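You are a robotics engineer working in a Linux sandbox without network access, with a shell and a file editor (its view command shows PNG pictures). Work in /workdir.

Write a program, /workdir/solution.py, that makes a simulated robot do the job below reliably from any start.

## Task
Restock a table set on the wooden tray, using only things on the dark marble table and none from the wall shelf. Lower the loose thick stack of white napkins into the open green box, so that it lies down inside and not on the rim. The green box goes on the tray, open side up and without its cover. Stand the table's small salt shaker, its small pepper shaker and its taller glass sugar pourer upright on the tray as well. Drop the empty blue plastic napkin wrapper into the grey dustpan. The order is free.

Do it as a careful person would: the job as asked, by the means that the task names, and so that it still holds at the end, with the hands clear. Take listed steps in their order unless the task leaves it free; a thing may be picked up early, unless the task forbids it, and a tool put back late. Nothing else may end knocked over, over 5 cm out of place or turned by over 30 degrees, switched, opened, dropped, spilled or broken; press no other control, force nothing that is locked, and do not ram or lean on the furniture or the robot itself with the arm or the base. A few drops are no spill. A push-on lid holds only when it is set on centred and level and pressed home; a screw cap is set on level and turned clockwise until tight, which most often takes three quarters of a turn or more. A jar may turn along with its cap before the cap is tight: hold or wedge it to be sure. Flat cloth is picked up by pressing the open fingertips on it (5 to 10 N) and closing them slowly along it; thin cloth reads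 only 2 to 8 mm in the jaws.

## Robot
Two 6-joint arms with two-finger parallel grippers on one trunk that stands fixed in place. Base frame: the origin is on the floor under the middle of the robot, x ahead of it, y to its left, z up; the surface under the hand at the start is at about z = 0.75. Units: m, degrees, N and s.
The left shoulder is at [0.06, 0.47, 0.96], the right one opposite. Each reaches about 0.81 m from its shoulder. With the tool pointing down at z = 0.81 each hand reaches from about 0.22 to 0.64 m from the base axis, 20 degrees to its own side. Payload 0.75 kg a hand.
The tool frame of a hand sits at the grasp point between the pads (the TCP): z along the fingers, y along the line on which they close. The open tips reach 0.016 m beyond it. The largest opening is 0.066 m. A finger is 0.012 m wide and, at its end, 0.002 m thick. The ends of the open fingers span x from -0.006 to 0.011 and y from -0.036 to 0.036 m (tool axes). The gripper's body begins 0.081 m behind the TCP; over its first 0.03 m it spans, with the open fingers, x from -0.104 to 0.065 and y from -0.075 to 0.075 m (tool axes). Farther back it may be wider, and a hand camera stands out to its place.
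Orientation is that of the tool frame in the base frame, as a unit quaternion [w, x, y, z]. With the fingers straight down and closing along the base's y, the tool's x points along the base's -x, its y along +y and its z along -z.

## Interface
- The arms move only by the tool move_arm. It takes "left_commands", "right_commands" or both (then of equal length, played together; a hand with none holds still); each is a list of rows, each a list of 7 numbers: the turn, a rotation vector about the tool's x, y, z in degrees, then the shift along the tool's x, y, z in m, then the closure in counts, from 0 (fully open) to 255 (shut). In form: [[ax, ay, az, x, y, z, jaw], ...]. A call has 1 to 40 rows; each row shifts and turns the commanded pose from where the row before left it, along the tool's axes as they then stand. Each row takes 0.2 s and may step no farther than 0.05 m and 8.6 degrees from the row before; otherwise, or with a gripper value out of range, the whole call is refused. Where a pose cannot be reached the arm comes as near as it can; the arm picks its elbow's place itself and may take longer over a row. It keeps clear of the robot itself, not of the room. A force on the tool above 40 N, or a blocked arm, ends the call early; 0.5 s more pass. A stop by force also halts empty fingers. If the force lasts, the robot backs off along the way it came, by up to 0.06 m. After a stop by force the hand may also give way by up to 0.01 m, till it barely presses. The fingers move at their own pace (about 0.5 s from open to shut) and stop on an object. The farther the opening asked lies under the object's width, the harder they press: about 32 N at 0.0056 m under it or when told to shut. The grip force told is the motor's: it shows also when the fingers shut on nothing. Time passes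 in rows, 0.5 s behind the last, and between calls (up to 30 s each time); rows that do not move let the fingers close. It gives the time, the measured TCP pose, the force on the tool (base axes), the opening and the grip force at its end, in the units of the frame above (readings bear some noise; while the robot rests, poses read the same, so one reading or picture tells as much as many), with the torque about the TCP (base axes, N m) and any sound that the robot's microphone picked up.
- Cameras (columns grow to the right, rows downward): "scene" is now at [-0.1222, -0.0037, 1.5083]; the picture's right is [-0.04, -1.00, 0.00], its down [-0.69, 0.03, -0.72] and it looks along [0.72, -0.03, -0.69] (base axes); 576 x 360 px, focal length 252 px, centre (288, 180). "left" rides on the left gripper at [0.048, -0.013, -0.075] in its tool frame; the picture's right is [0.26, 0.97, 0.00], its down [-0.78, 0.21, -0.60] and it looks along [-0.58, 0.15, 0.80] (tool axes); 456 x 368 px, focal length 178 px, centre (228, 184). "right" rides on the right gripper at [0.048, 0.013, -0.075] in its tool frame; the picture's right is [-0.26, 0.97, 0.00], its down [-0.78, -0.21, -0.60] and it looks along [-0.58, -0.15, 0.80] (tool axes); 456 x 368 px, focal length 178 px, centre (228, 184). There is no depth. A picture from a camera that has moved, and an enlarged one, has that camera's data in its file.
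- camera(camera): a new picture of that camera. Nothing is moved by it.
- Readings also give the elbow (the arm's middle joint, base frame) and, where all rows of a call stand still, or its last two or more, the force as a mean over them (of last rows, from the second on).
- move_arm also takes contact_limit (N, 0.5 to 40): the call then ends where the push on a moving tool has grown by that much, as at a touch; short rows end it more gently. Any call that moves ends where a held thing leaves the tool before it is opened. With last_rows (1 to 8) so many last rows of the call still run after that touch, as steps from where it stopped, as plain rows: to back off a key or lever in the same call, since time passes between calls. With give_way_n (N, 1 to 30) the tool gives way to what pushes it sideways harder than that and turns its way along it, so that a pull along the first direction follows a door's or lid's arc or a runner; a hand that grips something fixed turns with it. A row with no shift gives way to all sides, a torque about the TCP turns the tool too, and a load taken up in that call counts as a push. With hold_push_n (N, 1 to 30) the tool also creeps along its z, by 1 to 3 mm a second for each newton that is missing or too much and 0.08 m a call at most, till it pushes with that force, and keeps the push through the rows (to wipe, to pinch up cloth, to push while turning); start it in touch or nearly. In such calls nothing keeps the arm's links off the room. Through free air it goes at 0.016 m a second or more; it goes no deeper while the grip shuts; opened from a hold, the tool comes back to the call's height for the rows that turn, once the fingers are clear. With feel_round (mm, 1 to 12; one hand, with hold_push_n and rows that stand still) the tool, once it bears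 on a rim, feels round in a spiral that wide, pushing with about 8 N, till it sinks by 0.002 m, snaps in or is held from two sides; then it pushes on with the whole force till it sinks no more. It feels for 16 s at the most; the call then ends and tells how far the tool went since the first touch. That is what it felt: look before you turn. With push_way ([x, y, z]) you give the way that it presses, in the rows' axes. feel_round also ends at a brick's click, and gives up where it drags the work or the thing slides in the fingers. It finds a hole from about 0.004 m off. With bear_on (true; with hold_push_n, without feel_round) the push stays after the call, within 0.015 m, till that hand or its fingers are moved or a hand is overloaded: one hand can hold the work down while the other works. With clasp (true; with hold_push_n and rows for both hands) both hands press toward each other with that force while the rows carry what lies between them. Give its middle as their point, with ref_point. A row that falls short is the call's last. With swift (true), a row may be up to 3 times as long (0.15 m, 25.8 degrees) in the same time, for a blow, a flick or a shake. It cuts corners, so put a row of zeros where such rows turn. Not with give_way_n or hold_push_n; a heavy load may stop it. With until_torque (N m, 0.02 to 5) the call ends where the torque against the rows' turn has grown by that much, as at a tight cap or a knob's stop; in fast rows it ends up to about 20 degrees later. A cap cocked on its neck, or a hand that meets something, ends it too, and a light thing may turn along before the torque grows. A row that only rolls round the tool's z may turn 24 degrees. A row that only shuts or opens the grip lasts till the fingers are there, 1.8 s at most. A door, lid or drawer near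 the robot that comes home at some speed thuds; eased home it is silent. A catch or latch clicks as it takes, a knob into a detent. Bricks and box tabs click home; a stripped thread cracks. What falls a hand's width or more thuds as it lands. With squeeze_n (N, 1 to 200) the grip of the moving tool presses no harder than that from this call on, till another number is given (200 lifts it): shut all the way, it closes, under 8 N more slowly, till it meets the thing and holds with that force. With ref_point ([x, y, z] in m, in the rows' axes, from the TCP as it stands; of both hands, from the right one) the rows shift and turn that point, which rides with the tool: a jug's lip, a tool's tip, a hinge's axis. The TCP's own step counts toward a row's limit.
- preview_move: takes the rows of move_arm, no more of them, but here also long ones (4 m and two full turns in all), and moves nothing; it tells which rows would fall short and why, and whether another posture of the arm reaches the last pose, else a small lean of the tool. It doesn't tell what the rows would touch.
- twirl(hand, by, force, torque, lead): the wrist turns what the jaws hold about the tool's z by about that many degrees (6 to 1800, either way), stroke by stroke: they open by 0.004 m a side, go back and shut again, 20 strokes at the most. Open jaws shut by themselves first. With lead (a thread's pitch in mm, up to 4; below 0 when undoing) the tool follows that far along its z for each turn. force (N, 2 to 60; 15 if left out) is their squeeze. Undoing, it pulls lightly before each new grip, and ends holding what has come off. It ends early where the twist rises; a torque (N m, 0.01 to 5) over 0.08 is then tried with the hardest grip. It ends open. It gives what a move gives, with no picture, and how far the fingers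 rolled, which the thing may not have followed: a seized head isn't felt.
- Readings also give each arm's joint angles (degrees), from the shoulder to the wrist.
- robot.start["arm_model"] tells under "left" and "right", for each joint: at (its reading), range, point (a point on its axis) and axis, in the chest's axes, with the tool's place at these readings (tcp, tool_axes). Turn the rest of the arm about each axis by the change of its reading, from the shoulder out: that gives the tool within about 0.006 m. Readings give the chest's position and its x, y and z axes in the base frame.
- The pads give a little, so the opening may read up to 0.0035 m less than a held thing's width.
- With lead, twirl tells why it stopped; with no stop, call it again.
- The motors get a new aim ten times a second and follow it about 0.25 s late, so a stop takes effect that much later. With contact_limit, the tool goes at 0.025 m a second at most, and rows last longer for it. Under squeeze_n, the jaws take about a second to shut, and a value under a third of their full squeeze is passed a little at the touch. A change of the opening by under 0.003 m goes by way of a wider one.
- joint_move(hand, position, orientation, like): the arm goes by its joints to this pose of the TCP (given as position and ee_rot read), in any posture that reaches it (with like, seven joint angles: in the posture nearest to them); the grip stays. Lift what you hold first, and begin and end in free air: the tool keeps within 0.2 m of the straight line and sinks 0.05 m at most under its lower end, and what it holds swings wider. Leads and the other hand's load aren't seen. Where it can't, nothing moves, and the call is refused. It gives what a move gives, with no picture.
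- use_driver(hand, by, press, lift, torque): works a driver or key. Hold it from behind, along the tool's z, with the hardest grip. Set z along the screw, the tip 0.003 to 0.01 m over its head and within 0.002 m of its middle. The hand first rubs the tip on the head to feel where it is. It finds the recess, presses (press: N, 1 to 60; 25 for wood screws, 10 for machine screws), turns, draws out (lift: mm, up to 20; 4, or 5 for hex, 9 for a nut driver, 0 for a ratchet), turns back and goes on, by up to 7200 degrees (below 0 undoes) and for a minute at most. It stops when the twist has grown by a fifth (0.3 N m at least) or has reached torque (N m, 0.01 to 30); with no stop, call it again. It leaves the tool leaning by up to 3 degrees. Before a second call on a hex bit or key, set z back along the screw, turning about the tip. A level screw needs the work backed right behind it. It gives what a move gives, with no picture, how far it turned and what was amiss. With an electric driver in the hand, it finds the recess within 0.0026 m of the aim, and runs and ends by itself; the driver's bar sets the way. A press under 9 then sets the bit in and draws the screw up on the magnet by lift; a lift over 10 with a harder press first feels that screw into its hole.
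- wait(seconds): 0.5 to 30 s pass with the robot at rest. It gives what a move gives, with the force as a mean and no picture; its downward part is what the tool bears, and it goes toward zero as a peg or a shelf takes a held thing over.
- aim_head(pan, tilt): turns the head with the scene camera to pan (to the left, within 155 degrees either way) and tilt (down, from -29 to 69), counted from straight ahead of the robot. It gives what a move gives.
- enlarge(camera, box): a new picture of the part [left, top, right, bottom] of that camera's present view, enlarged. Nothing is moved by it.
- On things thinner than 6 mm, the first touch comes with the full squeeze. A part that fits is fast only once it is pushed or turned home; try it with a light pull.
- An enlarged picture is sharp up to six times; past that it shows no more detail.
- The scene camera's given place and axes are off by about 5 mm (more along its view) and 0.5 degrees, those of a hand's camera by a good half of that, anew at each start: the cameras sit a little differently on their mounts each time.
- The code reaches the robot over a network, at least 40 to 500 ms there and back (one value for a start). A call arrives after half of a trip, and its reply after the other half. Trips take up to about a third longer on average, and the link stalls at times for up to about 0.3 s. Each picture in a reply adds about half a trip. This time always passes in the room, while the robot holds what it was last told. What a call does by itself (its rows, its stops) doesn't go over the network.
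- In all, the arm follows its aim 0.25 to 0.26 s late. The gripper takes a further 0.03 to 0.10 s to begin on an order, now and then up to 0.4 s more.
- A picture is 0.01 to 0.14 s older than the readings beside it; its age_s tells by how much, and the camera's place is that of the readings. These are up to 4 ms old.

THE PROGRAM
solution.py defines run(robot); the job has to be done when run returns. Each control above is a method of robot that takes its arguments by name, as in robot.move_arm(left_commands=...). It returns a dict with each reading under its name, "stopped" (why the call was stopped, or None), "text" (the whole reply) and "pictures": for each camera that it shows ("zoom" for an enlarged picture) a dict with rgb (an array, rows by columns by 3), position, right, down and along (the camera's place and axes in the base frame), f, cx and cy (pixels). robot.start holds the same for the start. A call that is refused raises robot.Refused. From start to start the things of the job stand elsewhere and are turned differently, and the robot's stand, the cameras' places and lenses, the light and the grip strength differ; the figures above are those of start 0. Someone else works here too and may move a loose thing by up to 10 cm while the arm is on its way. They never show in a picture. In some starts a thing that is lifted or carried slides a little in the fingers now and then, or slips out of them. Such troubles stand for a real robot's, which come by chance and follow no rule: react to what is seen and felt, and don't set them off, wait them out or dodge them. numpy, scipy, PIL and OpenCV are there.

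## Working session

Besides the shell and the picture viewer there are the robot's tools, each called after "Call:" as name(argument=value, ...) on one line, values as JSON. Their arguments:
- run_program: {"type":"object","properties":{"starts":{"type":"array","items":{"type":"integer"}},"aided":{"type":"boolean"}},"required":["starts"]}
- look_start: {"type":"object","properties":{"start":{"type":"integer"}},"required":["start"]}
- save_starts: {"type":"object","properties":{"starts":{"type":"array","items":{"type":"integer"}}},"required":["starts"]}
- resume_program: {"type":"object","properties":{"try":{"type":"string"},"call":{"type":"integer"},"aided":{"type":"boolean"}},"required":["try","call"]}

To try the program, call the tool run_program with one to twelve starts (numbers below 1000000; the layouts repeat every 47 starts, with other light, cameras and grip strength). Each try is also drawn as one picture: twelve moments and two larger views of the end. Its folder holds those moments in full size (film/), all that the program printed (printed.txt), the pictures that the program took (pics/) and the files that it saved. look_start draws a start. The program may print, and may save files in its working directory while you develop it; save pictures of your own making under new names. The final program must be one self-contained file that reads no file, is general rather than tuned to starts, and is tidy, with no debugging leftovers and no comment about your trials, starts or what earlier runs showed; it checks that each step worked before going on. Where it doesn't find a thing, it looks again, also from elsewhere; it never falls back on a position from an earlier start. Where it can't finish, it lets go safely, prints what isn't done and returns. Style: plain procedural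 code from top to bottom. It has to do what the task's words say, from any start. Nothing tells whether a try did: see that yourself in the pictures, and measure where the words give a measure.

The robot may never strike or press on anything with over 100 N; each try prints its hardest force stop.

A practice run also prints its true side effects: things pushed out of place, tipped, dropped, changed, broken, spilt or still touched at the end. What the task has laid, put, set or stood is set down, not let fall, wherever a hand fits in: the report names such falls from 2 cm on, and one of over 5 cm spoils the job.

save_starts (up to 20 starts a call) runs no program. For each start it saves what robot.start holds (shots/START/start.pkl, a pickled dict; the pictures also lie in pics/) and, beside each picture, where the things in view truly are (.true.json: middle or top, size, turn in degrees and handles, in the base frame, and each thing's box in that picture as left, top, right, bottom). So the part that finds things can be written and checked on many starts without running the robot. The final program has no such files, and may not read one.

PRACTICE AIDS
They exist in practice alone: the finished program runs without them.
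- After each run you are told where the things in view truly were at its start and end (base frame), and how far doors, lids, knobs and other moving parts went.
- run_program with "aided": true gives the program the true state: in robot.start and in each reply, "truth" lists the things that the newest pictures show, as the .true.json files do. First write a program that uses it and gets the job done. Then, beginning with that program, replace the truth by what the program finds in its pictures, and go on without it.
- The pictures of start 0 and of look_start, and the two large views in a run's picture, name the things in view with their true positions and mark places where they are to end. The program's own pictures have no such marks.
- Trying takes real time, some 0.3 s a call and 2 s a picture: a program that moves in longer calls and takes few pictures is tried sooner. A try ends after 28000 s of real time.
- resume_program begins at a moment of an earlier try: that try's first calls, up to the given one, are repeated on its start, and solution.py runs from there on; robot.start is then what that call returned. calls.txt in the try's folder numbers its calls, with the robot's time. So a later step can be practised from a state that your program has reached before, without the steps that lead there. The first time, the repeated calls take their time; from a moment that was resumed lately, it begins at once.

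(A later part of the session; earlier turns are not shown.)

```bash
cd /workdir && cat dev/core.py dev/plan.py
```

```text
"""Restock the table set: wrapper into the dustpan, napkins into the green box, box and jars on to the tray.

The head camera finds the things and maps the marble's pattern. Matching that pattern in the hands' cameras tells
where the hands truly are. Each step is looked at afterwards and, where it has not worked, is done again."""
from contextlib import suppress
from itertools import combinations, product

import cv2
import numpy as np
from scipy.ndimage import map_coordinates
from scipy.optimize import least_squares, minimize
from scipy.spatial.transform import Rotation

# ---------------------------------------------------------------- robot data
TABLE, TABLE_EDGE, FAR_LIMIT = 0.75, 0.16, 0.8
SIDE = {"left": 1, "right": -1}
MIRROR = np.diag([1.0, -1.0, 1.0])
UP = np.array([0.0, 0.0, 1.0])
SHOULDER = np.array([0.06, -0.47, 0.96])
UPPER_ARM, FOREARM, HAND, ELBOW_BEND = 0.3059, 0.30, 0.1997, np.radians(11.31)
TOOL_AHEAD = np.array([[0.0, 0, 1], [0, 1, 0], [-1, 0, 0]])
TOOL_DOWN = np.diag([-1.0, 1.0, -1.0])
FRICTION_LAG = np.radians([0.18, 0.78, 0.5, 0.15, 0.3, 0.18])
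NEARLY_STRAIGHT = np.radians(64)  # the elbow's reading
FULL_OPENING = 0.066
DECK_SHADOW = 0.224
CAMERA_AT = np.array([0.0481, -0.0128, -0.0745])
CAMERA_AXES = Rotation.from_matrix([[0.2562, 0.9666, 0.0], [-0.7756, 0.2054, -0.5968],
                                    [-0.5768, 0.1531, 0.8024]]).as_matrix()
FINGER_EDGES = np.array([[[0.0161, 0.0504, -0.02], [0.0101, 0.0372, 0.01]],
                         [[-0.0020, 0.0328, 0.0066], [-0.0153, 0.0366, -0.03]]])
# Spread of: joint zeros, sag per N m, the map's place, axes and scale, the tool's place and axes.
ERROR_SPREAD = np.r_[np.radians([2, 2, 2, 3, 2, 2.5, 0.15, 0.3, 0.6, 0.6]), 0.008, 0.008, 0.003,
                     np.radians([0.4, 0.4, 0.7]), [0.007] * 3, [0.0012] * 3, np.radians([0.4] * 3)]
LOCAL_SPREAD = np.r_[[0.001] * 3, np.radians([0.15] * 3)]
MAP_STEP, MAP_CORNER, MAP_SHAPE = 0.0015, np.array([0.08, -0.80]), (600, 1040)
NOTHING = np.zeros((0, 3))

state = {}  # the robot, the table's map and how far the job has got
arms = {}  # for each hand: its readings, its error model and the points of what it holds
things = {}  # for each thing that has been seen: the middle of its foot ("p"), its turn ("yaw") and a jar's "tilt"


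# ------------------------------------------------------------------ geometry
def rot_x(a):
    return np.array([[1, 0, 0], [0, np.cos(a), -np.sin(a)], [0, np.sin(a), np.cos(a)]])


def rot_y(a):
    return np.array([[np.cos(a), 0, np.sin(a)], [0, 1, 0], [-np.sin(a), 0, np.cos(a)]])


def rot_z(a):
    return np.array([[np.cos(a), -np.sin(a), 0], [np.sin(a), np.cos(a), 0], [0, 0, 1]])


def from_vector(v):
    return Rotation.from_rotvec(v).as_matrix()


def to_vector(R):
    return Rotation.from_matrix(R).as_rotvec()


def heading(yaw):
    return np.array([np.cos(yaw), np.sin(yaw), 0.0])


def wrap(angle, period=2 * np.pi):
    return (angle + period / 2) % period - period / 2


def pointing(yaw, lean=0.0):
    """Tool axes with the fingers down, leaning toward the heading `yaw` and closing across it."""
    return rot_z(yaw) @ rot_y(-lean) @ TOOL_DOWN


def forward(hand, q):
    """Tool pose, joint axes and joint places for six joint angles."""
    waist = rot_z(q[0])
    fore = waist @ rot_y(q[1] + q[2] - np.pi / 2)
    rolled = fore @ rot_x(q[3])
    R = rolled @ rot_y(q[4]) @ rot_x(q[5]) @ TOOL_AHEAD
    elbow = SHOULDER + waist @ rot_y(q[1] + ELBOW_BEND) @ UP * UPPER_ARM
    wrist = elbow + fore[:, 0] * FOREARM
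    p = wrist + R[:, 2] * HAND
    axes = np.array([UP, waist[:, 1], waist[:, 1], fore[:, 0], rolled[:, 1], R[:, 2]])
    places = np.array([SHOULDER, SHOULDER, elbow, wrist, wrist, wrist])
    if hand == "left":
        return MIRROR @ p, MIRROR @ R @ MIRROR, -axes @ MIRROR, places @ MIRROR
    return p, R, axes, places


def inverse(hand, p, R):
    """Joint angles, elbow up, that come nearest to a tool pose."""
    if hand == "left":
        p, R = MIRROR @ p, MIRROR @ R @ MIRROR
    w = p - HAND * R[:, 2] - SHOULDER
    d = np.linalg.norm(w)
    a = np.arccos(np.clip((UPPER_ARM**2 + d * d - FOREARM**2) / (2 * UPPER_ARM * d), -1, 1))
    b = np.arccos(np.clip((UPPER_ARM**2 + FOREARM**2 - d * d) / (2 * UPPER_ARM * FOREARM), -1, 1))
    q = [np.arctan2(w[1], w[0]), np.arctan2(np.hypot(w[0], w[1]), w[2]) - a - ELBOW_BEND, np.pi - b + ELBOW_BEND]
    M = (rot_z(q[0]) @ rot_y(q[1] + q[2] - np.pi / 2)).T @ R @ TOOL_AHEAD.T
    return np.array(q + [np.arctan2(M[1, 0], -M[2, 0]), np.arccos(np.clip(M[0, 0], -1, 1)),
                         np.arctan2(M[0, 1], M[0, 2])])


# ------------------------------------------------- where the hands truly are
def error_basis(hand, q):
    """How each entry of ERROR_SPREAD shifts and turns the tool in this posture."""
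    p, R, axes, places = forward(hand, q)
    J = np.vstack([np.cross(axes, p - places).T, axes.T])
    middles = np.array([places[1] + places[2], places[2] + places[4], places[4] + p]) / 2
    weights = np.array([8.0, 7.0, 9.0])
    torque = [np.cross(UP, middles[k:] - places[j]) @ axes[j] @ weights[k:]
              for j, k in ((1, 0), (2, 1), (3, 2), (4, 2))]
    zero = np.zeros((3, 3))
    lever = p - [0.4, 0, TABLE]
    swing = np.cross(np.eye(3), lever * UP).T + np.outer(np.cross(UP, lever), UP)
    on_map = np.block([[np.eye(3), swing, np.diag(lever)], [zero, np.eye(3), zero]])
    return np.hstack([J, J[:, 1:5] * torque, on_map, np.block([[R, zero], [zero, R]])]) * ERROR_SPREAD


def error_kernel(q, basis, sightings):
    """The covariance between the tool's error in a posture and its errors in the measured ones."""
    return np.hstack([basis @ other.T + np.diag(LOCAL_SPREAD**2) * np.exp(-np.sum((q - at) ** 2 * [8, 8, 8, 2, 2, 1]))
                      for at, other, _, _ in sightings])


def learn_error(hand, q, error, spread):
    """Add a measured gap between the read and the true tool pose to the arm's error model."""
    arm = arms[hand]
    seen = arm["sightings"] = arm["sightings"][-39:] + [(q, error_basis(hand, q), error, spread)]
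    K = np.vstack([error_kernel(at, basis, seen) for at, basis, _, _ in seen])
    K += np.diag(np.concatenate([s[3] for s in seen]) ** 2)
    arm["weights"] = np.linalg.solve(K, np.concatenate([s[2] for s in seen]))


def pose_error(hand, q):
    """The shift and turn from the read to the true tool pose in a posture."""
    arm = arms[hand]
    if not arm["sightings"]:
        return np.zeros(6)
    return error_kernel(q, error_basis(hand, q), arm["sightings"]) @ arm["weights"]


def pose_at(hand, q):
    p, R = forward(hand, q)[:2]
    error = pose_error(hand, q)
    return p + error[:3], from_vector(error[3:]) @ R


def tool_pose(hand):
    return pose_at(hand, arms[hand]["q"])


def joints_for(hand, p, R):
    """The joint readings at which the tool truly has a pose."""
    q = inverse(hand, p, R)
    for _ in range(3):
        error = pose_error(hand, q)
        q = inverse(hand, p - error[:3], from_vector(-error[3:]) @ R)
    return q


# -------------------------------------------------------------------- moving
def note(reply):
    """Keep the readings of a reply."""
    devnote(reply)  # DEV
    for hand, arm in arms.items():
        w, x, y, z = reply[hand + "_ee_rot"]
        arm["q"] = inverse(hand, np.array(reply[hand + "_position"]), Rotation.from_quat([x, y, z, w]).as_matrix())
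        arm["force"] = np.array(reply.get(hand + "_mean force", reply[hand + "_contact_force"]))
        arm["opening"] = reply[hand + "_opening"]
        arm["grip"] = reply[hand + "_grasp_force"]  # DEV
        arm["turned over"] = reply[hand + "_joint angles"][5] < 0
    return reply["stopped"]


def jaw_counts(opening):
    return int(np.clip(round(255 * (1 - opening / FULL_OPENING)), 0, 255))


def rows_between(a, b, jaw):
    """Rows that take the commanded pose from a to b within the limits of a row."""
    turn = to_vector(a[1].T @ b[1])
    n = int(max(np.linalg.norm(b[0] - a[0]) / 0.049, np.degrees(np.linalg.norm(turn)) / 8.5)) + 1
    return [np.degrees(turn / n).tolist() + ((a[1] @ from_vector(turn * i / n)).T @ (b[0] - a[0]) / n).tolist() + [jaw]
            for i in range(n)]


def play(hand, poses, opening):
    """Go through a list of true tool poses, leading each joint by its friction. Returns why it stopped, if it did."""
    arm = arms[hand]
    path = [joints_for(hand, p, R) for p, R in poses]
    goal = arm["jaw"] if opening is None else jaw_counts(opening)
    jaws = np.interp(np.arange(len(path)), [-1, min(len(path) - 1, 7)], [arm["jaw"], goal]).round().astype(int).tolist()
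    for first in range(0, len(path), 18):
        last, lag, rows = arm["q"], arm["lag"], []
        commanded = forward(hand, last + lag)
        for q, jaw in zip(path[first:first + 18], jaws[first:]):
            lag = np.clip(lag + 4 * (q - last), -FRICTION_LAG, FRICTION_LAG)
            aim = forward(hand, q + lag)
            rows += rows_between(commanded, aim, jaw)
            commanded, last, arm["jaw"] = aim, q, jaw
        before = arm["q"]
        stopped = note(state["robot"].move_arm(**{hand + "_commands": rows[:40]}))
        if stopped:
            arm["lag"] = np.zeros(6)
            devmove(hand, *poses[-1], stopped)  # DEV
            return stopped
        slack = np.where(np.abs(arm["q"] - before) > FRICTION_LAG, 0, last - arm["q"])
        arm["lag"] = np.clip(lag + slack, -FRICTION_LAG, FRICTION_LAG)
    devmove(hand, *poses[-1], None)  # DEV
    p, R = tool_pose(hand)
    astray = np.linalg.norm(p - poses[-1][0]) > 0.04 or np.linalg.norm(to_vector(R @ poses[-1][1].T)) > 0.25
    astray and log("STOP fell short")  # DEV
    return "fell short" if astray else None


def follow(hand, poses, opening=None):
    """Go through a list of true tool poses. Returns why it stopped, if it did.

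    A nearly straight arm reads its joints' friction as a great force. After a stop in such a posture it goes on, unless
    it is about to arrive or has been stopped at the same place before."""
    last = np.full(3, np.inf)
    for _ in range(5):
        stopped = play(hand, poses, opening)
        at = tool_pose(hand)[0]
        gaps = [np.linalg.norm(p - at) for p, _ in poses]
        doubtful = stopped and "force" in stopped and arms[hand]["q"][2] < NEARLY_STRAIGHT
        if not doubtful or gaps[-1] < 0.015 or np.linalg.norm(at - last) < 0.003:
            break
        poses, last = poses[np.argmin(gaps):], at
    return stopped


def bearing(hand, p):
    """The heading from a shoulder to a point."""
    return np.arctan2(p[1] + SIDE[hand] * SHOULDER[1], p[0] - SHOULDER[0])


def twist(hand, p, R):
    """How far the hand is rolled from facing away from its shoulder."""
    M = rot_z(-bearing(hand, p)) @ R @ TOOL_DOWN
    return np.arctan2(M[1, 0] - M[0, 1], M[0, 0] + M[1, 1])


def line(hand, start, end, step, bow=0.0, pace=0):
    """Tool poses from one to another, straight or bowed to the left, turning evenly, early (1) or late (-1)."""
    first, last = (rot_z(-bearing(hand, p)) @ R for p, R in (start, end))
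    turn = to_vector(last @ first.T)
    if abs(twist(hand, *start) - twist(hand, *end)) > np.pi:
        turn *= 1 - 2 * np.pi / np.linalg.norm(turn)
    angle = max(np.linalg.norm(turn), np.linalg.norm(to_vector(end[1] @ start[1].T))) * (1 + abs(pace))
    way = end[0] - start[0]
    n = int(max(np.linalg.norm(way) * np.hypot(1, 3 * bow) / step, angle / min(4 * step, 0.11))) + 1
    shares = np.arange(1, n + 1) / n
    arch = np.sin(np.pi * shares) / np.pi
    places = start[0] + np.outer(shares, way) + np.outer(np.pi * bow * arch, np.cross(UP, way))
    return [(p, rot_z(bearing(hand, p)) @ from_vector(turn * s) @ first) for s, p in zip(shares + pace * arch, places)]


def move(hand, p, R=None, step=0.03, within=None, opening=None):
    """Go straight to a true tool pose, and correct until the tool is `within` that distance of it."""
    p = np.asarray(p, float)
    R = tool_pose(hand)[1] if R is None else R
    gap = np.inf
    for _ in range(5):
        stopped = follow(hand, line(hand, tool_pose(hand), (p, R), step), opening)
        at, axes = tool_pose(hand)
        before, gap = gap, max(np.linalg.norm(at - p), np.linalg.norm(to_vector(axes @ R.T)) / 10)
        if stopped or within is None or gap < within or gap > max(0.7 * before, 0.008):
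            break
    return stopped


def shift(hand, by, **options):
    return move(hand, tool_pose(hand)[0] + by, **options)


def set_jaws(hand, opening, rows=2, **options):
    """Change the opening, evenly over some rows, with the arm standing still."""
    arm = arms[hand]
    counts = np.linspace(arm["jaw"], jaw_counts(opening), rows + 1)[1:]
    arm["jaw"] = jaw_counts(opening)
    commands = [[0, 0, 0, 0, 0, 0, int(c)] for c in [*counts, arm["jaw"], arm["jaw"]]]
    stopped = note(state["robot"].move_arm(**{hand + "_commands": commands}, **options))
    devmove(hand, None, None, stopped)  # DEV
    return stopped


# ------------------------------------------------------------------- cameras
def camera_axes(view):
    return np.array([view["right"], view["down"], view["along"]], float)


def placed(view, position, axes):
    return dict(view, position=position, right=axes[0], down=axes[1], along=axes[2])


def nudged(view, by):
    return placed(view, view["position"] + by[:3], camera_axes(view) @ from_vector(by[3:]).T)


def project(view, points):
    d = (np.asarray(points, float) - view["position"]) @ camera_axes(view).T
    return np.array([view["cx"], view["cy"]]) + view["f"] * d[..., :2] / np.maximum(d[..., 2:], 1e-3)


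def cast(view, pixels, z):
    """Where the rays through some pixels meet the level z."""
    flat = (np.asarray(pixels, float) - [view["cx"], view["cy"]]) / view["f"]
    rays = np.concatenate([flat, np.ones_like(flat[..., :1])], -1) @ camera_axes(view)
    return view["position"] + rays * ((z - view["position"][2]) / rays[..., 2])[..., None]


def sample(image, pixels):
    return map_coordinates(image, [pixels[..., 1] - 0.5, pixels[..., 0] - 0.5], order=1, mode="nearest")


def picture(camera):
    return devnote(state["robot"].camera(camera=camera))["pictures"][camera]


def enlarged(box):
    """A sharp picture of a part of the head camera's view."""
    return devnote(state["robot"].enlarge(camera="scene", box=[int(b) for b in box]))["pictures"]["zoom"]


def from_head(view):
    """A head-camera picture with the camera's height put right and the robot's own deck marked as hidden."""
    view = dict(view, position=np.array(view["position"]) - UP * state.get("head error", 0))
    height, width = view["rgb"].shape[:2]
    row = project(view, [DECK_SHADOW, 0, TABLE])[1]
    return dict(view, hidden=np.broadcast_to(np.arange(height)[:, None] > row, (height, width)))


def table_view():
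    """A sharp head-camera picture of the work area, put together from six enlarged ones."""
    wide = picture("scene")
    state["wide"] = wide
    height, width = wide["rgb"].shape[:2]
    corners = project(wide, [[x, y, TABLE] for x in (0.17, 0.88) for y in (-0.6, 0.68)])
< truncated lines 345-535 >
..."tray": [(0.122, 0, 0.008, 0.18, 0, 0.042), (-0.122, 0, 0.008, 0.18, 0, 0.042),
             (0, 0.172, 0.13, 0.008, 0, 0.062), (0, -0.172, 0.13, 0.008, 0, 0.062)],
    "dustpan": [(0, 0, 0.085, 0.123, 0, 0.05), (-0.145, 0, 0.066, 0.014, 0, 0.064)],
    "wrapper": [(0, 0, 0.08, 0.09, 0, 0.042)],
    "pourer": [(0, 0, 0, 0, 0.034, 0.135)],
    "salt": [(0, 0, 0, 0, 0.021, 0.088)],
    "pepper": [(0, 0, 0, 0, 0.021, 0.088)],
}
FALLEN_SOLIDS = {name: [(0, 0, rings[0, 1] / 2, rings[3, 0], 0, 2 * rings[4, 0])] for name, rings in JARS.items()}
# Sections of a finger along the tool's z: its two edges in x, and its thickness.
FINGER_SHAPE = ((0.016, -0.002, 0.010, 0.002), (-0.005, -0.009, 0.013, 0.011), (-0.025, -0.015, 0.016, 0.02),
                (-0.05, -0.02, 0.028, 0.028), (-0.07, -0.02, 0.028, 0.03))
GRIPPER_BODY = np.r_[np.mgrid[-0.104:0.065:8j, -0.075:0.075:7j, -0.081:-0.111:2j].reshape(3, -1).T,
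                     np.mgrid[-0.04:0.04:2j, -0.04:0.04:2j, -0.14:-0.22:3j].reshape(3, -1).T]
JOINT_LIMITS = np.radians([[-170, -100, 34, -160, 15, -160], [170, 67, 160, 160, 121, 160]])
# The height at which a jar is gripped, and the squeeze under which it can still turn between the pads.
JAR_GRIP = {"pourer": 0.121, "salt": 0.07, "pepper": 0.07}
LIGHT_SQUEEZE = {"pourer": 10, "salt": 2.5, "pepper": 2.5}
# The hand's lean and its openings for pinching the stack, and the stack's tilt as it goes into the box.
PINCH_LEAN, PINCH_TOUCH, PINCH_OPEN, STACK_TILT = np.radians(55), 0.036, 0.06, np.radians(30)


def finger_points(opening, side):
    return np.array([[x, side * (opening / 2 + y), z] for z, front, back, thick in FINGER_SHAPE
                     for x in (front, back) for y in (0, thick)])


def hand_points(opening):
    """Points all over the fingers, the gripper's body and the wrist, in the tool frame."""
    return np.r_[finger_points(opening, 1), finger_points(opening, -1), GRIPPER_BODY]


def footprint(name, p, yaw):
    """Points all over the foot of a thing."""
    _, _, length, width, rounding, _ = SOLIDS[name][0]
    angles = np.arange(24) * np.pi / 12
    ways = np.c_[np.cos(angles), np.sin(angles), np.zeros(24)]
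    edge = ways / np.abs(ways).max(1, keepdims=True) * [length, width, 0] + ways * rounding
    return p + np.r_[edge, edge[::3] / 2, edge[:1] * 0] @ rot_z(yaw).T


def distances(points, skip=()):
    """How far each of some points lies from the known things."""
    least = np.full(len(points), np.inf)
    for name, thing in things.items():
        if name not in skip:
            local = (points - thing["p"]) @ rot_z(thing["yaw"])
            for x, y, length, width, rounding, height in (FALLEN_SOLIDS if thing.get("tilt") else SOLIDS)[name]:
                outside = np.abs(local[:, :2] - [x, y]) - [length, width]
                beside = np.hypot(*np.maximum(outside, 0).T) + np.minimum(outside.max(1), 0) - rounding
                least = np.minimum(least, np.maximum(beside, local[:, 2] - height))
    return least


def clearance(points, skip=()):
    return distances(points, skip).min()


def floor_under(points):
    """Some points, let down on to the tray or the table."""
    inside = False
    if "tray" in things:
        local = (points - things["tray"]["p"]) @ rot_z(things["tray"]["yaw"])
        inside = np.all(np.abs(local[..., :2]) < [0.114, 0.164], -1)
    return points * [1, 1, 0] + np.multiply.outer(np.where(inside, TRAY_FLOOR, TABLE), UP)


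def strain(hand, p, R):
    """How awkward a tool pose is for the arm: near 0 when it is easy, and above 10 when it is out of reach."""
    q, roll = inverse(hand, p, R), SIDE[hand] * twist(hand, p, R)
    q[5] = roll + wrap(q[5] - roll)
    margins = np.minimum(q - JOINT_LIMITS[0], JOINT_LIMITS[1] - q)
    if margins.min() < 0 or abs(roll) > np.radians(150):
        return 20 - margins.min()
    return 3 * np.exp(-margins.min() / 0.15) + 3 * np.exp(-margins[2] / 0.25) + 0.3 * roll**2


def cost(hand, p, R, opening, skip=(), lift=0.06):
    """How awkward and how cramped a tool pose is, with some lift from it; above 10 it won't do."""
    awkward = max(strain(hand, p, R), strain(hand, p + UP * lift, R))
    if awkward > 10:
        return awkward + 10
    stretch = 4 * ramp(NEARLY_STRAIGHT - inverse(hand, p + UP * lift, R)[2], 0, np.radians(20))
    return awkward + stretch + 10 * np.exp(-(clearance(p + hand_points(opening) @ R.T, skip) - 0.003) / 0.008)


def route(hand, p, R, step, lowest):
    """Tool poses up, across and down to a pose, at the least height that keeps the hand and its load clear."""
    start = at, axes = tool_pose(hand)
    points = np.r_[hand_points(arms[hand]["opening"]), arms[hand]["load"], arms[hand]["load"] - SLIDE / 2 * UP @ axes]
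    floor = max(min(at[2], p[2]), lowest)
    options = []
    for height in np.arange(floor, floor + 0.2, 0.015):
        above = (np.r_[at[:2], max(at[2], height)], axes), (np.r_[p[:2], max(p[2], height)], R)
        for pace, bow in product((0, 1, -1), (0, 0.15, -0.15, 0.3, -0.3)):
            across = line(hand, *above, step, bow, pace)
            path = [*line(hand, start, above[0], step), above[0], *across,
                    above[1], *line(hand, above[1], (p, R), step)]
            room = clearance(np.concatenate([a + points @ b.T for a, b in across]))
            awkward = np.mean([strain(hand, *pose) > 10 for pose in across])
            if room > 0.018 and not awkward:
                return path
            options.append((max(0.018 - room, 0) + 0.02 * awkward, path))
    return min(options, key=lambda option: option[0])[1]


def quarter_turns(yaw):
    return yaw + np.arange(4) * np.pi / 2


def nearest_quarter(yaw, to):
    return to + wrap(yaw - to, np.pi / 2)


def tool_for(pose, held):
    """The tool pose that brings a held thing to a pose."""
    R = pose[1] @ held[1].T
    return pose[0] - R @ held[0], R


def in_tool(hand, pose):
    """A pose as seen from a hand's tool frame."""
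    at, axes = tool_pose(hand)
    return axes.T @ (pose[0] - at), axes.T @ pose[1]


def on_tray(x, y):
    """A point of the tray's floor, given in the tray's axes."""
    tray = things["tray"]
    return np.r_[tray["p"][:2], TRAY_FLOOR] + rot_z(tray["yaw"]) @ [x, y, 0]


def tray_spots(margin, hand, count):
    """The spots on the tray, so far from its walls, that lie nearest to a shoulder, in the tray's axes."""
    spots = np.mgrid[margin - 0.114:0.114 - margin:7j, margin - 0.164:0.164 - margin:13j].reshape(2, -1).T
    return np.array(sorted(spots, key=lambda spot: reach_to(hand, on_tray(*spot)))[:count])


def reach_to(hand, p):
    return np.hypot(p[0] - SHOULDER[0], p[1] + SIDE[hand] * SHOULDER[1])


def wall_grip(p, yaw, side, lean):
    """The tool pose that pinches the left (1) or right (-1) wall of a box whose walls run along `yaw`."""
    R = pointing(yaw, lean)
    tips = p + side * 0.0567 * R[:, 1] + UP * 0.042
    return tips - 0.016 * R[:, 2] - 0.004 * R[:, 0] + heading(yaw) * 0.008 * np.tan(lean), R


def box_plans(skip=()):
    """Ways to move the box, best first: the cost, the hand, its grip (side, lean, heading), the spot and the turn."""
    box, skip = things["box"], ("box", "stack", *skip)
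    places = []
    for spot in tray_spots(0.072, "left", 24):
        for turn in np.arange(24) * np.pi / 12:
            p, yaw = on_tray(*spot), things["tray"]["yaw"] + turn
            room = clearance(footprint("box", p, yaw), skip)
            if room > 0.003:
                places.append((10 * np.exp(-(room - 0.003) / 0.007) + 10 * reach_to("left", p), spot, turn, p, yaw))
    options = []
    for hand in SIDE:
        for lean in np.radians([20, 30, 40, 50]):
            for side in (1, -1):
                pick, pick_yaw = min((cost(hand, *wall_grip(box["p"], yaw, side, lean), 0.03, skip), yaw)
                                     for yaw in quarter_turns(box["yaw"]))
                options += [(pick + cramped + cost(hand, *wall_grip(p, yaw, side, lean), 0.02, skip) + lean,
                             hand, side, lean, pick_yaw, spot, turn)
                            for cramped, spot, turn, p, yaw in places if abs(wrap(yaw - bearing(hand, p))) < 1.2]
    return sorted(options, key=lambda option: option[0])


def is_on_tray(name):
    return name in things and things[name]["p"][2] > TABLE + 0.005 and not things[name].get("tilt")


def in_the_way(name, points, plan):
    """How much a jar at each of some points hinders the box, and the hand that brings it, in one of `box_plans`."""
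    _, _, side, lean, _, spot, turn = plan
    p, R = wall_grip(on_tray(*spot), things["tray"]["yaw"] + turn, side, lean)
    x, y, z = np.moveaxis(p + hand_points(0.02) @ R.T - points[:, None], -1, 0)
    room = np.maximum(np.hypot(x, y) - JARS[name][4, 0], z - JARS[name][0, 1]).min(1)
    return np.exp(-(np.linalg.norm(points - on_tray(*spot), axis=1) - 0.125) / 0.012) + np.exp(-(room - 0.014) / 0.008)


def jar_spots(name):
    """A jar's best spots on the tray, each with the cost of the room that it leaves for the other jars and the box."""
    waiting = [other for other in JARS if other != name and not is_on_tray(other)]
    spots = tray_spots(0.05, "right", 55)
    points = np.array([on_tray(*spot) for spot in spots])
    reach = np.array([reach_to("right", p) for p in points])
    single = np.exp((reach - 0.66) / 0.04) + np.exp(-(distances(points, (name, "tray")) - 0.055) / 0.012)
    close = np.exp(-(np.linalg.norm(spots[:, None] - spots, axis=2) - 0.078) / 0.012)
    sets = np.array(list(combinations(range(len(spots)), len(waiting) + 1)))
    total = single[sets].sum(1)
    for a, b in combinations(range(len(waiting) + 1), 2):
        total += 2.5 * close[sets[:, a], sets[:, b]]
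    plans = box_plans(("wrapper", name, *waiting))[:200] if "box" in things and not is_on_tray("box") else []
    if plans:
        total += np.min([0.4 * plan[0] + in_the_way(name, points, plan)[sets].sum(1) for plan in plans], axis=0)
    # The jar takes the farthest spot of a set, so that the hand need not reach over it later.
    costs = [total[sets[:, -1] == k].min(initial=np.inf) - total.min() for k in range(len(spots))]
    return [(2.5 * costs[k], spots[k]) for k in np.argsort(costs)[:6]]


def jar_grip(name, foot, yaw, lean):
    """The tool pose that holds an upright jar by its cap."""
    R = pointing(yaw, lean)
    return foot + UP * JAR_GRIP[name] - 0.003 * R[:, 0], R


def plan_jar(hand, name):
    """The cost, the spot on the tray, the hand's lean, and its headings for picking a jar up and setting it down."""
    def pose_cost(foot, yaw, lean, opening):
        p, R = jar_grip(name, foot, yaw, lean)
        return max(cost(hand, p, R, opening, (name,)), cost(hand, p - 0.07 * R[:, 2], R, opening, (name,), 0))

    def best_heading(foot, lean, opening):
        return min((pose_cost(foot, yaw, lean, opening), yaw)
                   for yaw in bearing(hand, foot) + np.radians(np.arange(-90, 91, 15)))

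    spots, options = jar_spots(name), []
    for lean in np.radians(np.arange(0, 51, 10)):
        pick, pick_yaw = best_heading(things[name]["p"], lean, FULL_OPENING)
        for cramped, spot in spots:
            place, place_yaw = best_heading(on_tray(*spot), lean, 2 * JARS[name][1, 0] + 0.02)
            options.append((pick + place + cramped + 2 * lean, spot, lean, pick_yaw, place_yaw))
    return min(options, key=lambda option: option[0])


def raising(name, R):
    """Tool poses that lift a fallen jar's cap, straight up and then over its foot, as it turns in the fingers."""
    jar, rings = things[name], JARS[name]
    arc = np.array([rot_y(tilt) @ [-rings[4, 0], 0, rings[1:3, 1].mean()] for tilt in np.linspace(FALLEN, 0, 25)])
    arc[:, 0] = np.minimum(arc[:, 0] - arc[14, 0], 0) + arc[0, 0] - rings[0, 1] / 2
    return [(p - R @ [0.004, 0, 0.006], R) for p in jar["p"] + arc @ rot_z(jar["yaw"]).T]


def plan_raising(name):
    """The cost, the hand and its axes for standing a fallen jar up."""
    jar, opening, options = things[name], 2 * JARS[name][1, 0] + 0.01, []
    for hand in SIDE:
        for yaw in (jar["yaw"], jar["yaw"] + np.pi):
            for lean in np.radians([-30, -15, 0, 15, 30, 45]):
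                for slant in np.radians([-16, -8, 0, 8, 16]):
                    R = pointing(yaw) @ rot_x(slant) @ rot_y(lean)
                    costs = [cost(hand, p, R, opening, (name,), 0.04) for p, _ in raising(name, R)[::6]]
                    options.append((max(costs) + 3 * abs(lean) + 15 * abs(slant), hand, R))
    return min(options, key=lambda option: option[0])


def edge_grip(p, yaw, roll, opening):
    """The tool pose with one fingertip low on the stack's side and one over its top; `yaw` heads for its middle."""
    R = pointing(yaw, PINCH_LEAN) @ rot_z(roll)
    across = heading(yaw) * np.cos(PINCH_LEAN) + UP * np.sin(PINCH_LEAN)
    return p - heading(yaw) * 0.0485 + UP * 0.003 + across * (opening / 2 + 0.002) - R @ [0.004, 0, 0.016], R


def stack_in_box(yaw, gap, height):
    """The stack's pose, dipping toward `yaw`, with its low end so far from the box's wall and so high up."""
    R = rot_z(yaw) @ rot_y(STACK_TILT)
    ahead = 0.0555 - gap - 0.0515 * np.cos(STACK_TILT) - 0.034 * np.sin(STACK_TILT)
    return things["box"]["p"] + heading(yaw) * ahead + UP * (height + 0.0515 * np.sin(STACK_TILT)), R


def plan_stack():
    """The cost, the hand's roll, and its headings for pinching the stack and for lowering it into the box."""
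    def best_heading(yaw, pose, opening, skip):
        """Of four headings; a hand that comes from the side leaves the head camera a free view."""
        return min((cost("left", *pose(a), opening, skip, 0.075) + wrap(a + np.pi / 2) ** 2, a)
                   for a in quarter_turns(yaw))

    stack, options = things["stack"], []
    for roll in (np.pi / 2, -np.pi / 2):
        p, R = edge_grip(np.zeros(3), 0, roll, PINCH_TOUCH)
        held = (-R.T @ p, R.T)
        pick, pick_yaw = best_heading(stack["yaw"],
                                      lambda a: edge_grip(stack["p"] - heading(a) * 0.015, a, roll, PINCH_OPEN),
                                      PINCH_OPEN, ("stack",))
        place, place_yaw = best_heading(things["box"]["yaw"], lambda a: tool_for(stack_in_box(a, 0, 0.003), held),
                                        0.04, ("stack", "box"))
        options.append((pick + place, roll, pick_yaw, place_yaw))
    return min(options)


def way_out(hand):
    """The shortest level shift that takes the pinched stack out from under and beside other things."""
    stack, (p, R) = things["stack"], tool_pose(hand)
    points = np.r_[footprint("stack", stack["p"], stack["yaw"]), p + hand_points(arms[hand]["opening"]) @ R.T]
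    for length in np.arange(0, 0.12, 0.01):
        room, way = max((clearance(points + length * heading(a), ("stack",)), a) for a in np.arange(16) * np.pi / 8)
        if room > 0.012:
            return length * heading(way)
    return np.zeros(3)
```

```bash
cd /workdir && sed -n 340,523p dev/core.py
```

```text
    """A sharp head-camera picture of the work area, put together from six enlarged ones."""
    wide = picture("scene")
    state["wide"] = wide
    height, width = wide["rgb"].shape[:2]
    corners = project(wide, [[x, y, TABLE] for x in (0.17, 0.88) for y in (-0.6, 0.68)])
    left, bottom = max(corners[:, 0].min(), 0), min(corners[:, 1].max(), height)
    w = int(np.ceil((min(corners[:, 0].max(), width) - left) / 24)) * 8
    h = w * 5 // 8
    left, top = min(int(left), width - 3 * w), max(int(bottom) - 2 * h, 0)
    tiles = [[enlarged([left + i * w, top + j * h, left + (i + 1) * w, top + (j + 1) * h]) for i in range(3)]
             for j in range(2)]
    return dict(tiles[0][0], rgb=np.vstack([np.hstack([tile["rgb"] for tile in row]) for row in tiles]))


def close_view(point, radius=0.13):
    """An enlarged head-camera picture around a point."""
    wide = state["wide"]
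    height, width = wide["rgb"].shape[:2]
    h = max(30, int(radius * wide["f"] / np.linalg.norm(point - wide["position"]) / 5) * 5)
    w = h * 8 // 5
    u, v = np.clip(project(wide, point), [w, h], [width - w, height - h]).astype(int)
    return from_head(enlarged([u - w, v - h, u + w, v + h]))


def map_points(cells, z=TABLE):
    xy = MAP_CORNER + MAP_STEP * np.asarray(cells, float)
    return np.concatenate([xy, np.full_like(xy[..., :1], z)], -1)


def top_down(view, image, z=TABLE):
    """A picture redrawn on the table's map, as if all in it lay at the level z."""
    pixels = project(view, map_points(np.moveaxis(np.indices(MAP_SHAPE), 0, -1), z))
    pixels = np.clip(pixels - 0.5, -9, 9999).astype(np.float32)
    return cv2.remap(image, pixels[..., 0], pixels[..., 1], cv2.INTER_LINEAR)


def marble_colour(view):
    """The marble's colour in a picture of the whole work area, judged from that area's darker part."""
    pixels = project(view, np.mgrid[0.25:0.65:100j, -0.6:0.35:240j, TABLE:TABLE:1j].reshape(3, -1).T)
    smooth = cv2.GaussianBlur(view["rgb"].astype(np.float32), (0, 0), 2)
    rgb = np.transpose([sample(smooth[..., k], pixels) for k in range(3)])
    return 1.16 * np.median(rgb[rgb.max(1) < np.percentile(rgb.max(1), 40)], axis=0)


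def marble_pattern(view, hidden=None, reach=2.0):
    """The fine pattern of the bare table top on the map, where it could be seen, and its usual colour."""
    rgb = view["rgb"].astype(np.float32)
    flat = top_down(view, rgb if hidden is None else rgb * ~hidden[..., None])
    smooth = cv2.GaussianBlur(flat, (0, 0), 2)
    grey = smooth.mean(2)
    depth = (map_points(np.moveaxis(np.indices(MAP_SHAPE), 0, -1)) - view["position"]) @ view["along"]
    bare = (grey > 8) & (depth < reach)
    sure = bare & state.get("bare", False)
    usual = np.median(smooth[sure], axis=0) if sure.any() else state["table colour"]
    ratio = smooth / usual
    bare &= (ratio.min(2) > 0.5) & (ratio.max(2) < 1.8) & (np.ptp(ratio, axis=2) < 0.2 * ratio.mean(2))
    bare = cv2.erode(bare.astype(np.float32), np.ones((7, 7)))

    def blur(values, sigma):
        return cv2.GaussianBlur(values * bare, (0, 0), sigma) / (cv2.GaussianBlur(bare, (0, 0), sigma) + 1e-4)

    level = np.log(flat.mean(2) + 5)
    fine = (blur(level, 1.1) - blur(level, 5)) * bare
    return np.clip(fine / (np.sqrt(blur(fine**2, 10)) + 0.006), -2.5, 2.5), bare, usual


def match_marble(view, hidden, search):
    """Correct a hand camera's pose so that the marble it sees matches the head camera's map."""
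    for radius, half in ((search, 22), (6, 16), (3, 16)):
        pattern, bare, _ = marble_pattern(view, hidden, 0.45)
        cover = cv2.blur(bare, (2 * half, 2 * half))
        m = half + radius
        seen, mapped = [], []
        for i, j in np.argwhere(cover[m:-m:12, m:-m:12] > 0.6) * 12 + m:
            score = cv2.matchTemplate(state["marble"][i - m:i + m, j - m:j + m],
                                      pattern[i - half:i + half, j - half:j + half], cv2.TM_CCORR)
            a, b = np.unravel_index(score.argmax(), score.shape)
            if score[a, b] > 0.6 * half**2 * cover[i, j] and 0 < min(a, b) and max(a, b) < 2 * radius:
                peak = [(s[2] - s[0]) / (2 * (2 * s[1] - s[0] - s[2]) + 1e-9)
                        for s in (score[a - 1:a + 2, b], score[a, b - 1:b + 2])]
                seen.append([i - 0.5, j - 0.5])
                mapped.append(np.add(seen[-1], peak) + [a - radius, b - radius])
        if len(seen) < 25:
            return None
        seen, mapped = np.array(seen), np.array(mapped)
        agree = cv2.findHomography(seen, mapped, cv2.RANSAC, 2.0 if radius == search else 1.0, maxIters=5000)[1]
        if agree is None or agree.sum() < 20:
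            return None
        agree = agree.ravel() > 0
        pixels, points = project(view, map_points(seen[agree])), map_points(mapped[agree])
        fit = least_squares(lambda x: np.r_[(cast(nudged(view, x), pixels, TABLE) - points)[:, :2].ravel() / 0.001,
                                            x[:3] / 0.02, x[3:] / 0.07], np.zeros(6), loss="soft_l1")
        view = nudged(view, fit.x)
    if agree.sum() < max(35, 0.45 * len(agree)):
        return None
    return dict(view, spread=2 * np.sqrt(np.diag(np.linalg.inv(fit.jac.T @ fit.jac))))


def nominal_mount(hand):
    """A hand camera's place and axes in the tool frame."""
    if hand == "left":
        return CAMERA_AT, CAMERA_AXES
    return MIRROR @ CAMERA_AT, np.diag([-1.0, 1, 1]) @ CAMERA_AXES @ MIRROR


def find_mount(hand, views):
    """Find how the camera sits on the hand from the outline of the open fingers."""
    camera = placed(views[0], *nominal_mount(hand))
    greys = [view["rgb"].mean(2) for view in views]
    edges = np.concatenate([FINGER_EDGES, FINGER_EDGES @ MIRROR])
    middles = np.repeat([[0.004, 0.04, -0.01], [0.004, -0.04, -0.01]], 2, axis=0)
    points = edges[:, :1] + (edges[:, 1:] - edges[:, :1]) * np.linspace(0, 1, 25)[:, None]
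    along = np.diff(project(camera, edges), axis=1)[:, 0]
    out = along[:, ::-1] * [1, -1] / np.linalg.norm(along, axis=1, keepdims=True)
    out *= np.sign(np.sum((project(camera, edges.mean(1)) - project(camera, middles)) * out, 1, keepdims=True))

    def contrast(offsets, width):
        pixels = project(camera, points - offsets[..., None, None, :])
        steps = [1 - (sample(g, pixels - width * out[:, None]) + 5) / (sample(g, pixels + width * out[:, None]) + 5)
                 for g in greys]
        return np.clip(steps, -0.1, 0.55).mean(axis=(0, -1, -2))

    grid = np.stack(np.meshgrid(*[np.arange(-0.009, 0.0091, 0.001)] * 3), -1).reshape(-1, 3)
    best = grid[contrast(grid, 1.5).argmax()]
    simplex = best + np.r_[np.zeros((1, 3)), 0.0005 * np.eye(3)]
    best = minimize(lambda x: -contrast(x, 0.8), best, method="Nelder-Mead",
                    options={"initial_simplex": simplex, "xatol": 2e-5}).x
    arms[hand]["camera_at"] = camera["position"] + best
    log("mount", hand, best * 1000, contrast(best, 0.8))  # DEV


def finger_mask(hand, view):
    """The part of a hand camera's picture that the fingers may cover."""
    camera = placed(view, arms[hand]["camera_at"], nominal_mount(hand)[1])
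    outline = np.array([[x, y, z] for xs, ys, z in (((-0.003, 0.011), (-0.001, 0.003), 0.017),
                                                    ((-0.020, 0.018), (0.002, 0.024), -0.035),
                                                    ((-0.022, 0.029), (0.002, 0.028), -0.052))
                        for x in xs for y in ys]) + [0, arms[hand]["opening"] / 2, 0]
    mask = np.zeros(view["rgb"].shape[:2], np.uint8)
    for finger in (outline, outline @ MIRROR):
        pixels = np.clip(project(camera, finger), -3000, 3000).astype(np.int32)
        cv2.fillConvexPoly(mask, cv2.convexHull(pixels), 1)
    return cv2.dilate(mask, np.ones((5, 5))) > 0


def locate(hand, view):
    """Give a hand camera's picture its true pose, and learn from it where the hand is."""
    arm = arms[hand]
    at, axes = nominal_mount(hand)
    R = Rotation.from_matrix(camera_axes(view).T @ axes).as_matrix()
    p = view["position"] - R @ at
    q = inverse(hand, p, R)
    hidden = finger_mask(hand, view)

    def on_tool():
        true_p, true_R = pose_at(hand, q)
        return placed(view, true_p + true_R @ arm["camera_at"], axes @ true_R.T)

    found = match_marble(on_tool(), hidden, 14 if len(arm["sightings"]) > 1 else 36)
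    if found is not None:
        true_R = camera_axes(found).T @ axes
        error = np.r_[found["position"] - true_R @ arm["camera_at"] - p, to_vector(true_R @ R.T)]
        surprise = error - pose_error(hand, q)
        log("locate", hand, "surprise", (surprise[:3] * 1000).round(1), np.degrees(surprise[3:]).round(1), "sd", (found["spread"][:3] * 1000).round(1))  # DEV
        if len(arm["sightings"]) < 3 or np.linalg.norm(surprise[:3]) < 0.012:
            learn_error(hand, q, error, np.hypot(found["spread"], LOCAL_SPREAD * 0.4))
    else:  # DEV
        log("locate", hand, "no match")  # DEV
    return dict(on_tool(), hidden=hidden, table=marble_pattern(on_tool(), hidden, 0.6)[2])


def hand_view(hand):
    return locate(hand, picture(hand))


def begin(robot):
    """Start with nothing known but the robot's first readings."""
    state.clear()
    things.clear()
    state.update({"robot": robot, "set down": set()})
    for hand in SIDE:
        arms[hand] = {"jaw": 0, "lag": np.zeros(6), "sightings": [], "load": NOTHING,
                      "camera_at": nominal_mount(hand)[0]}
    note(robot.start)
```

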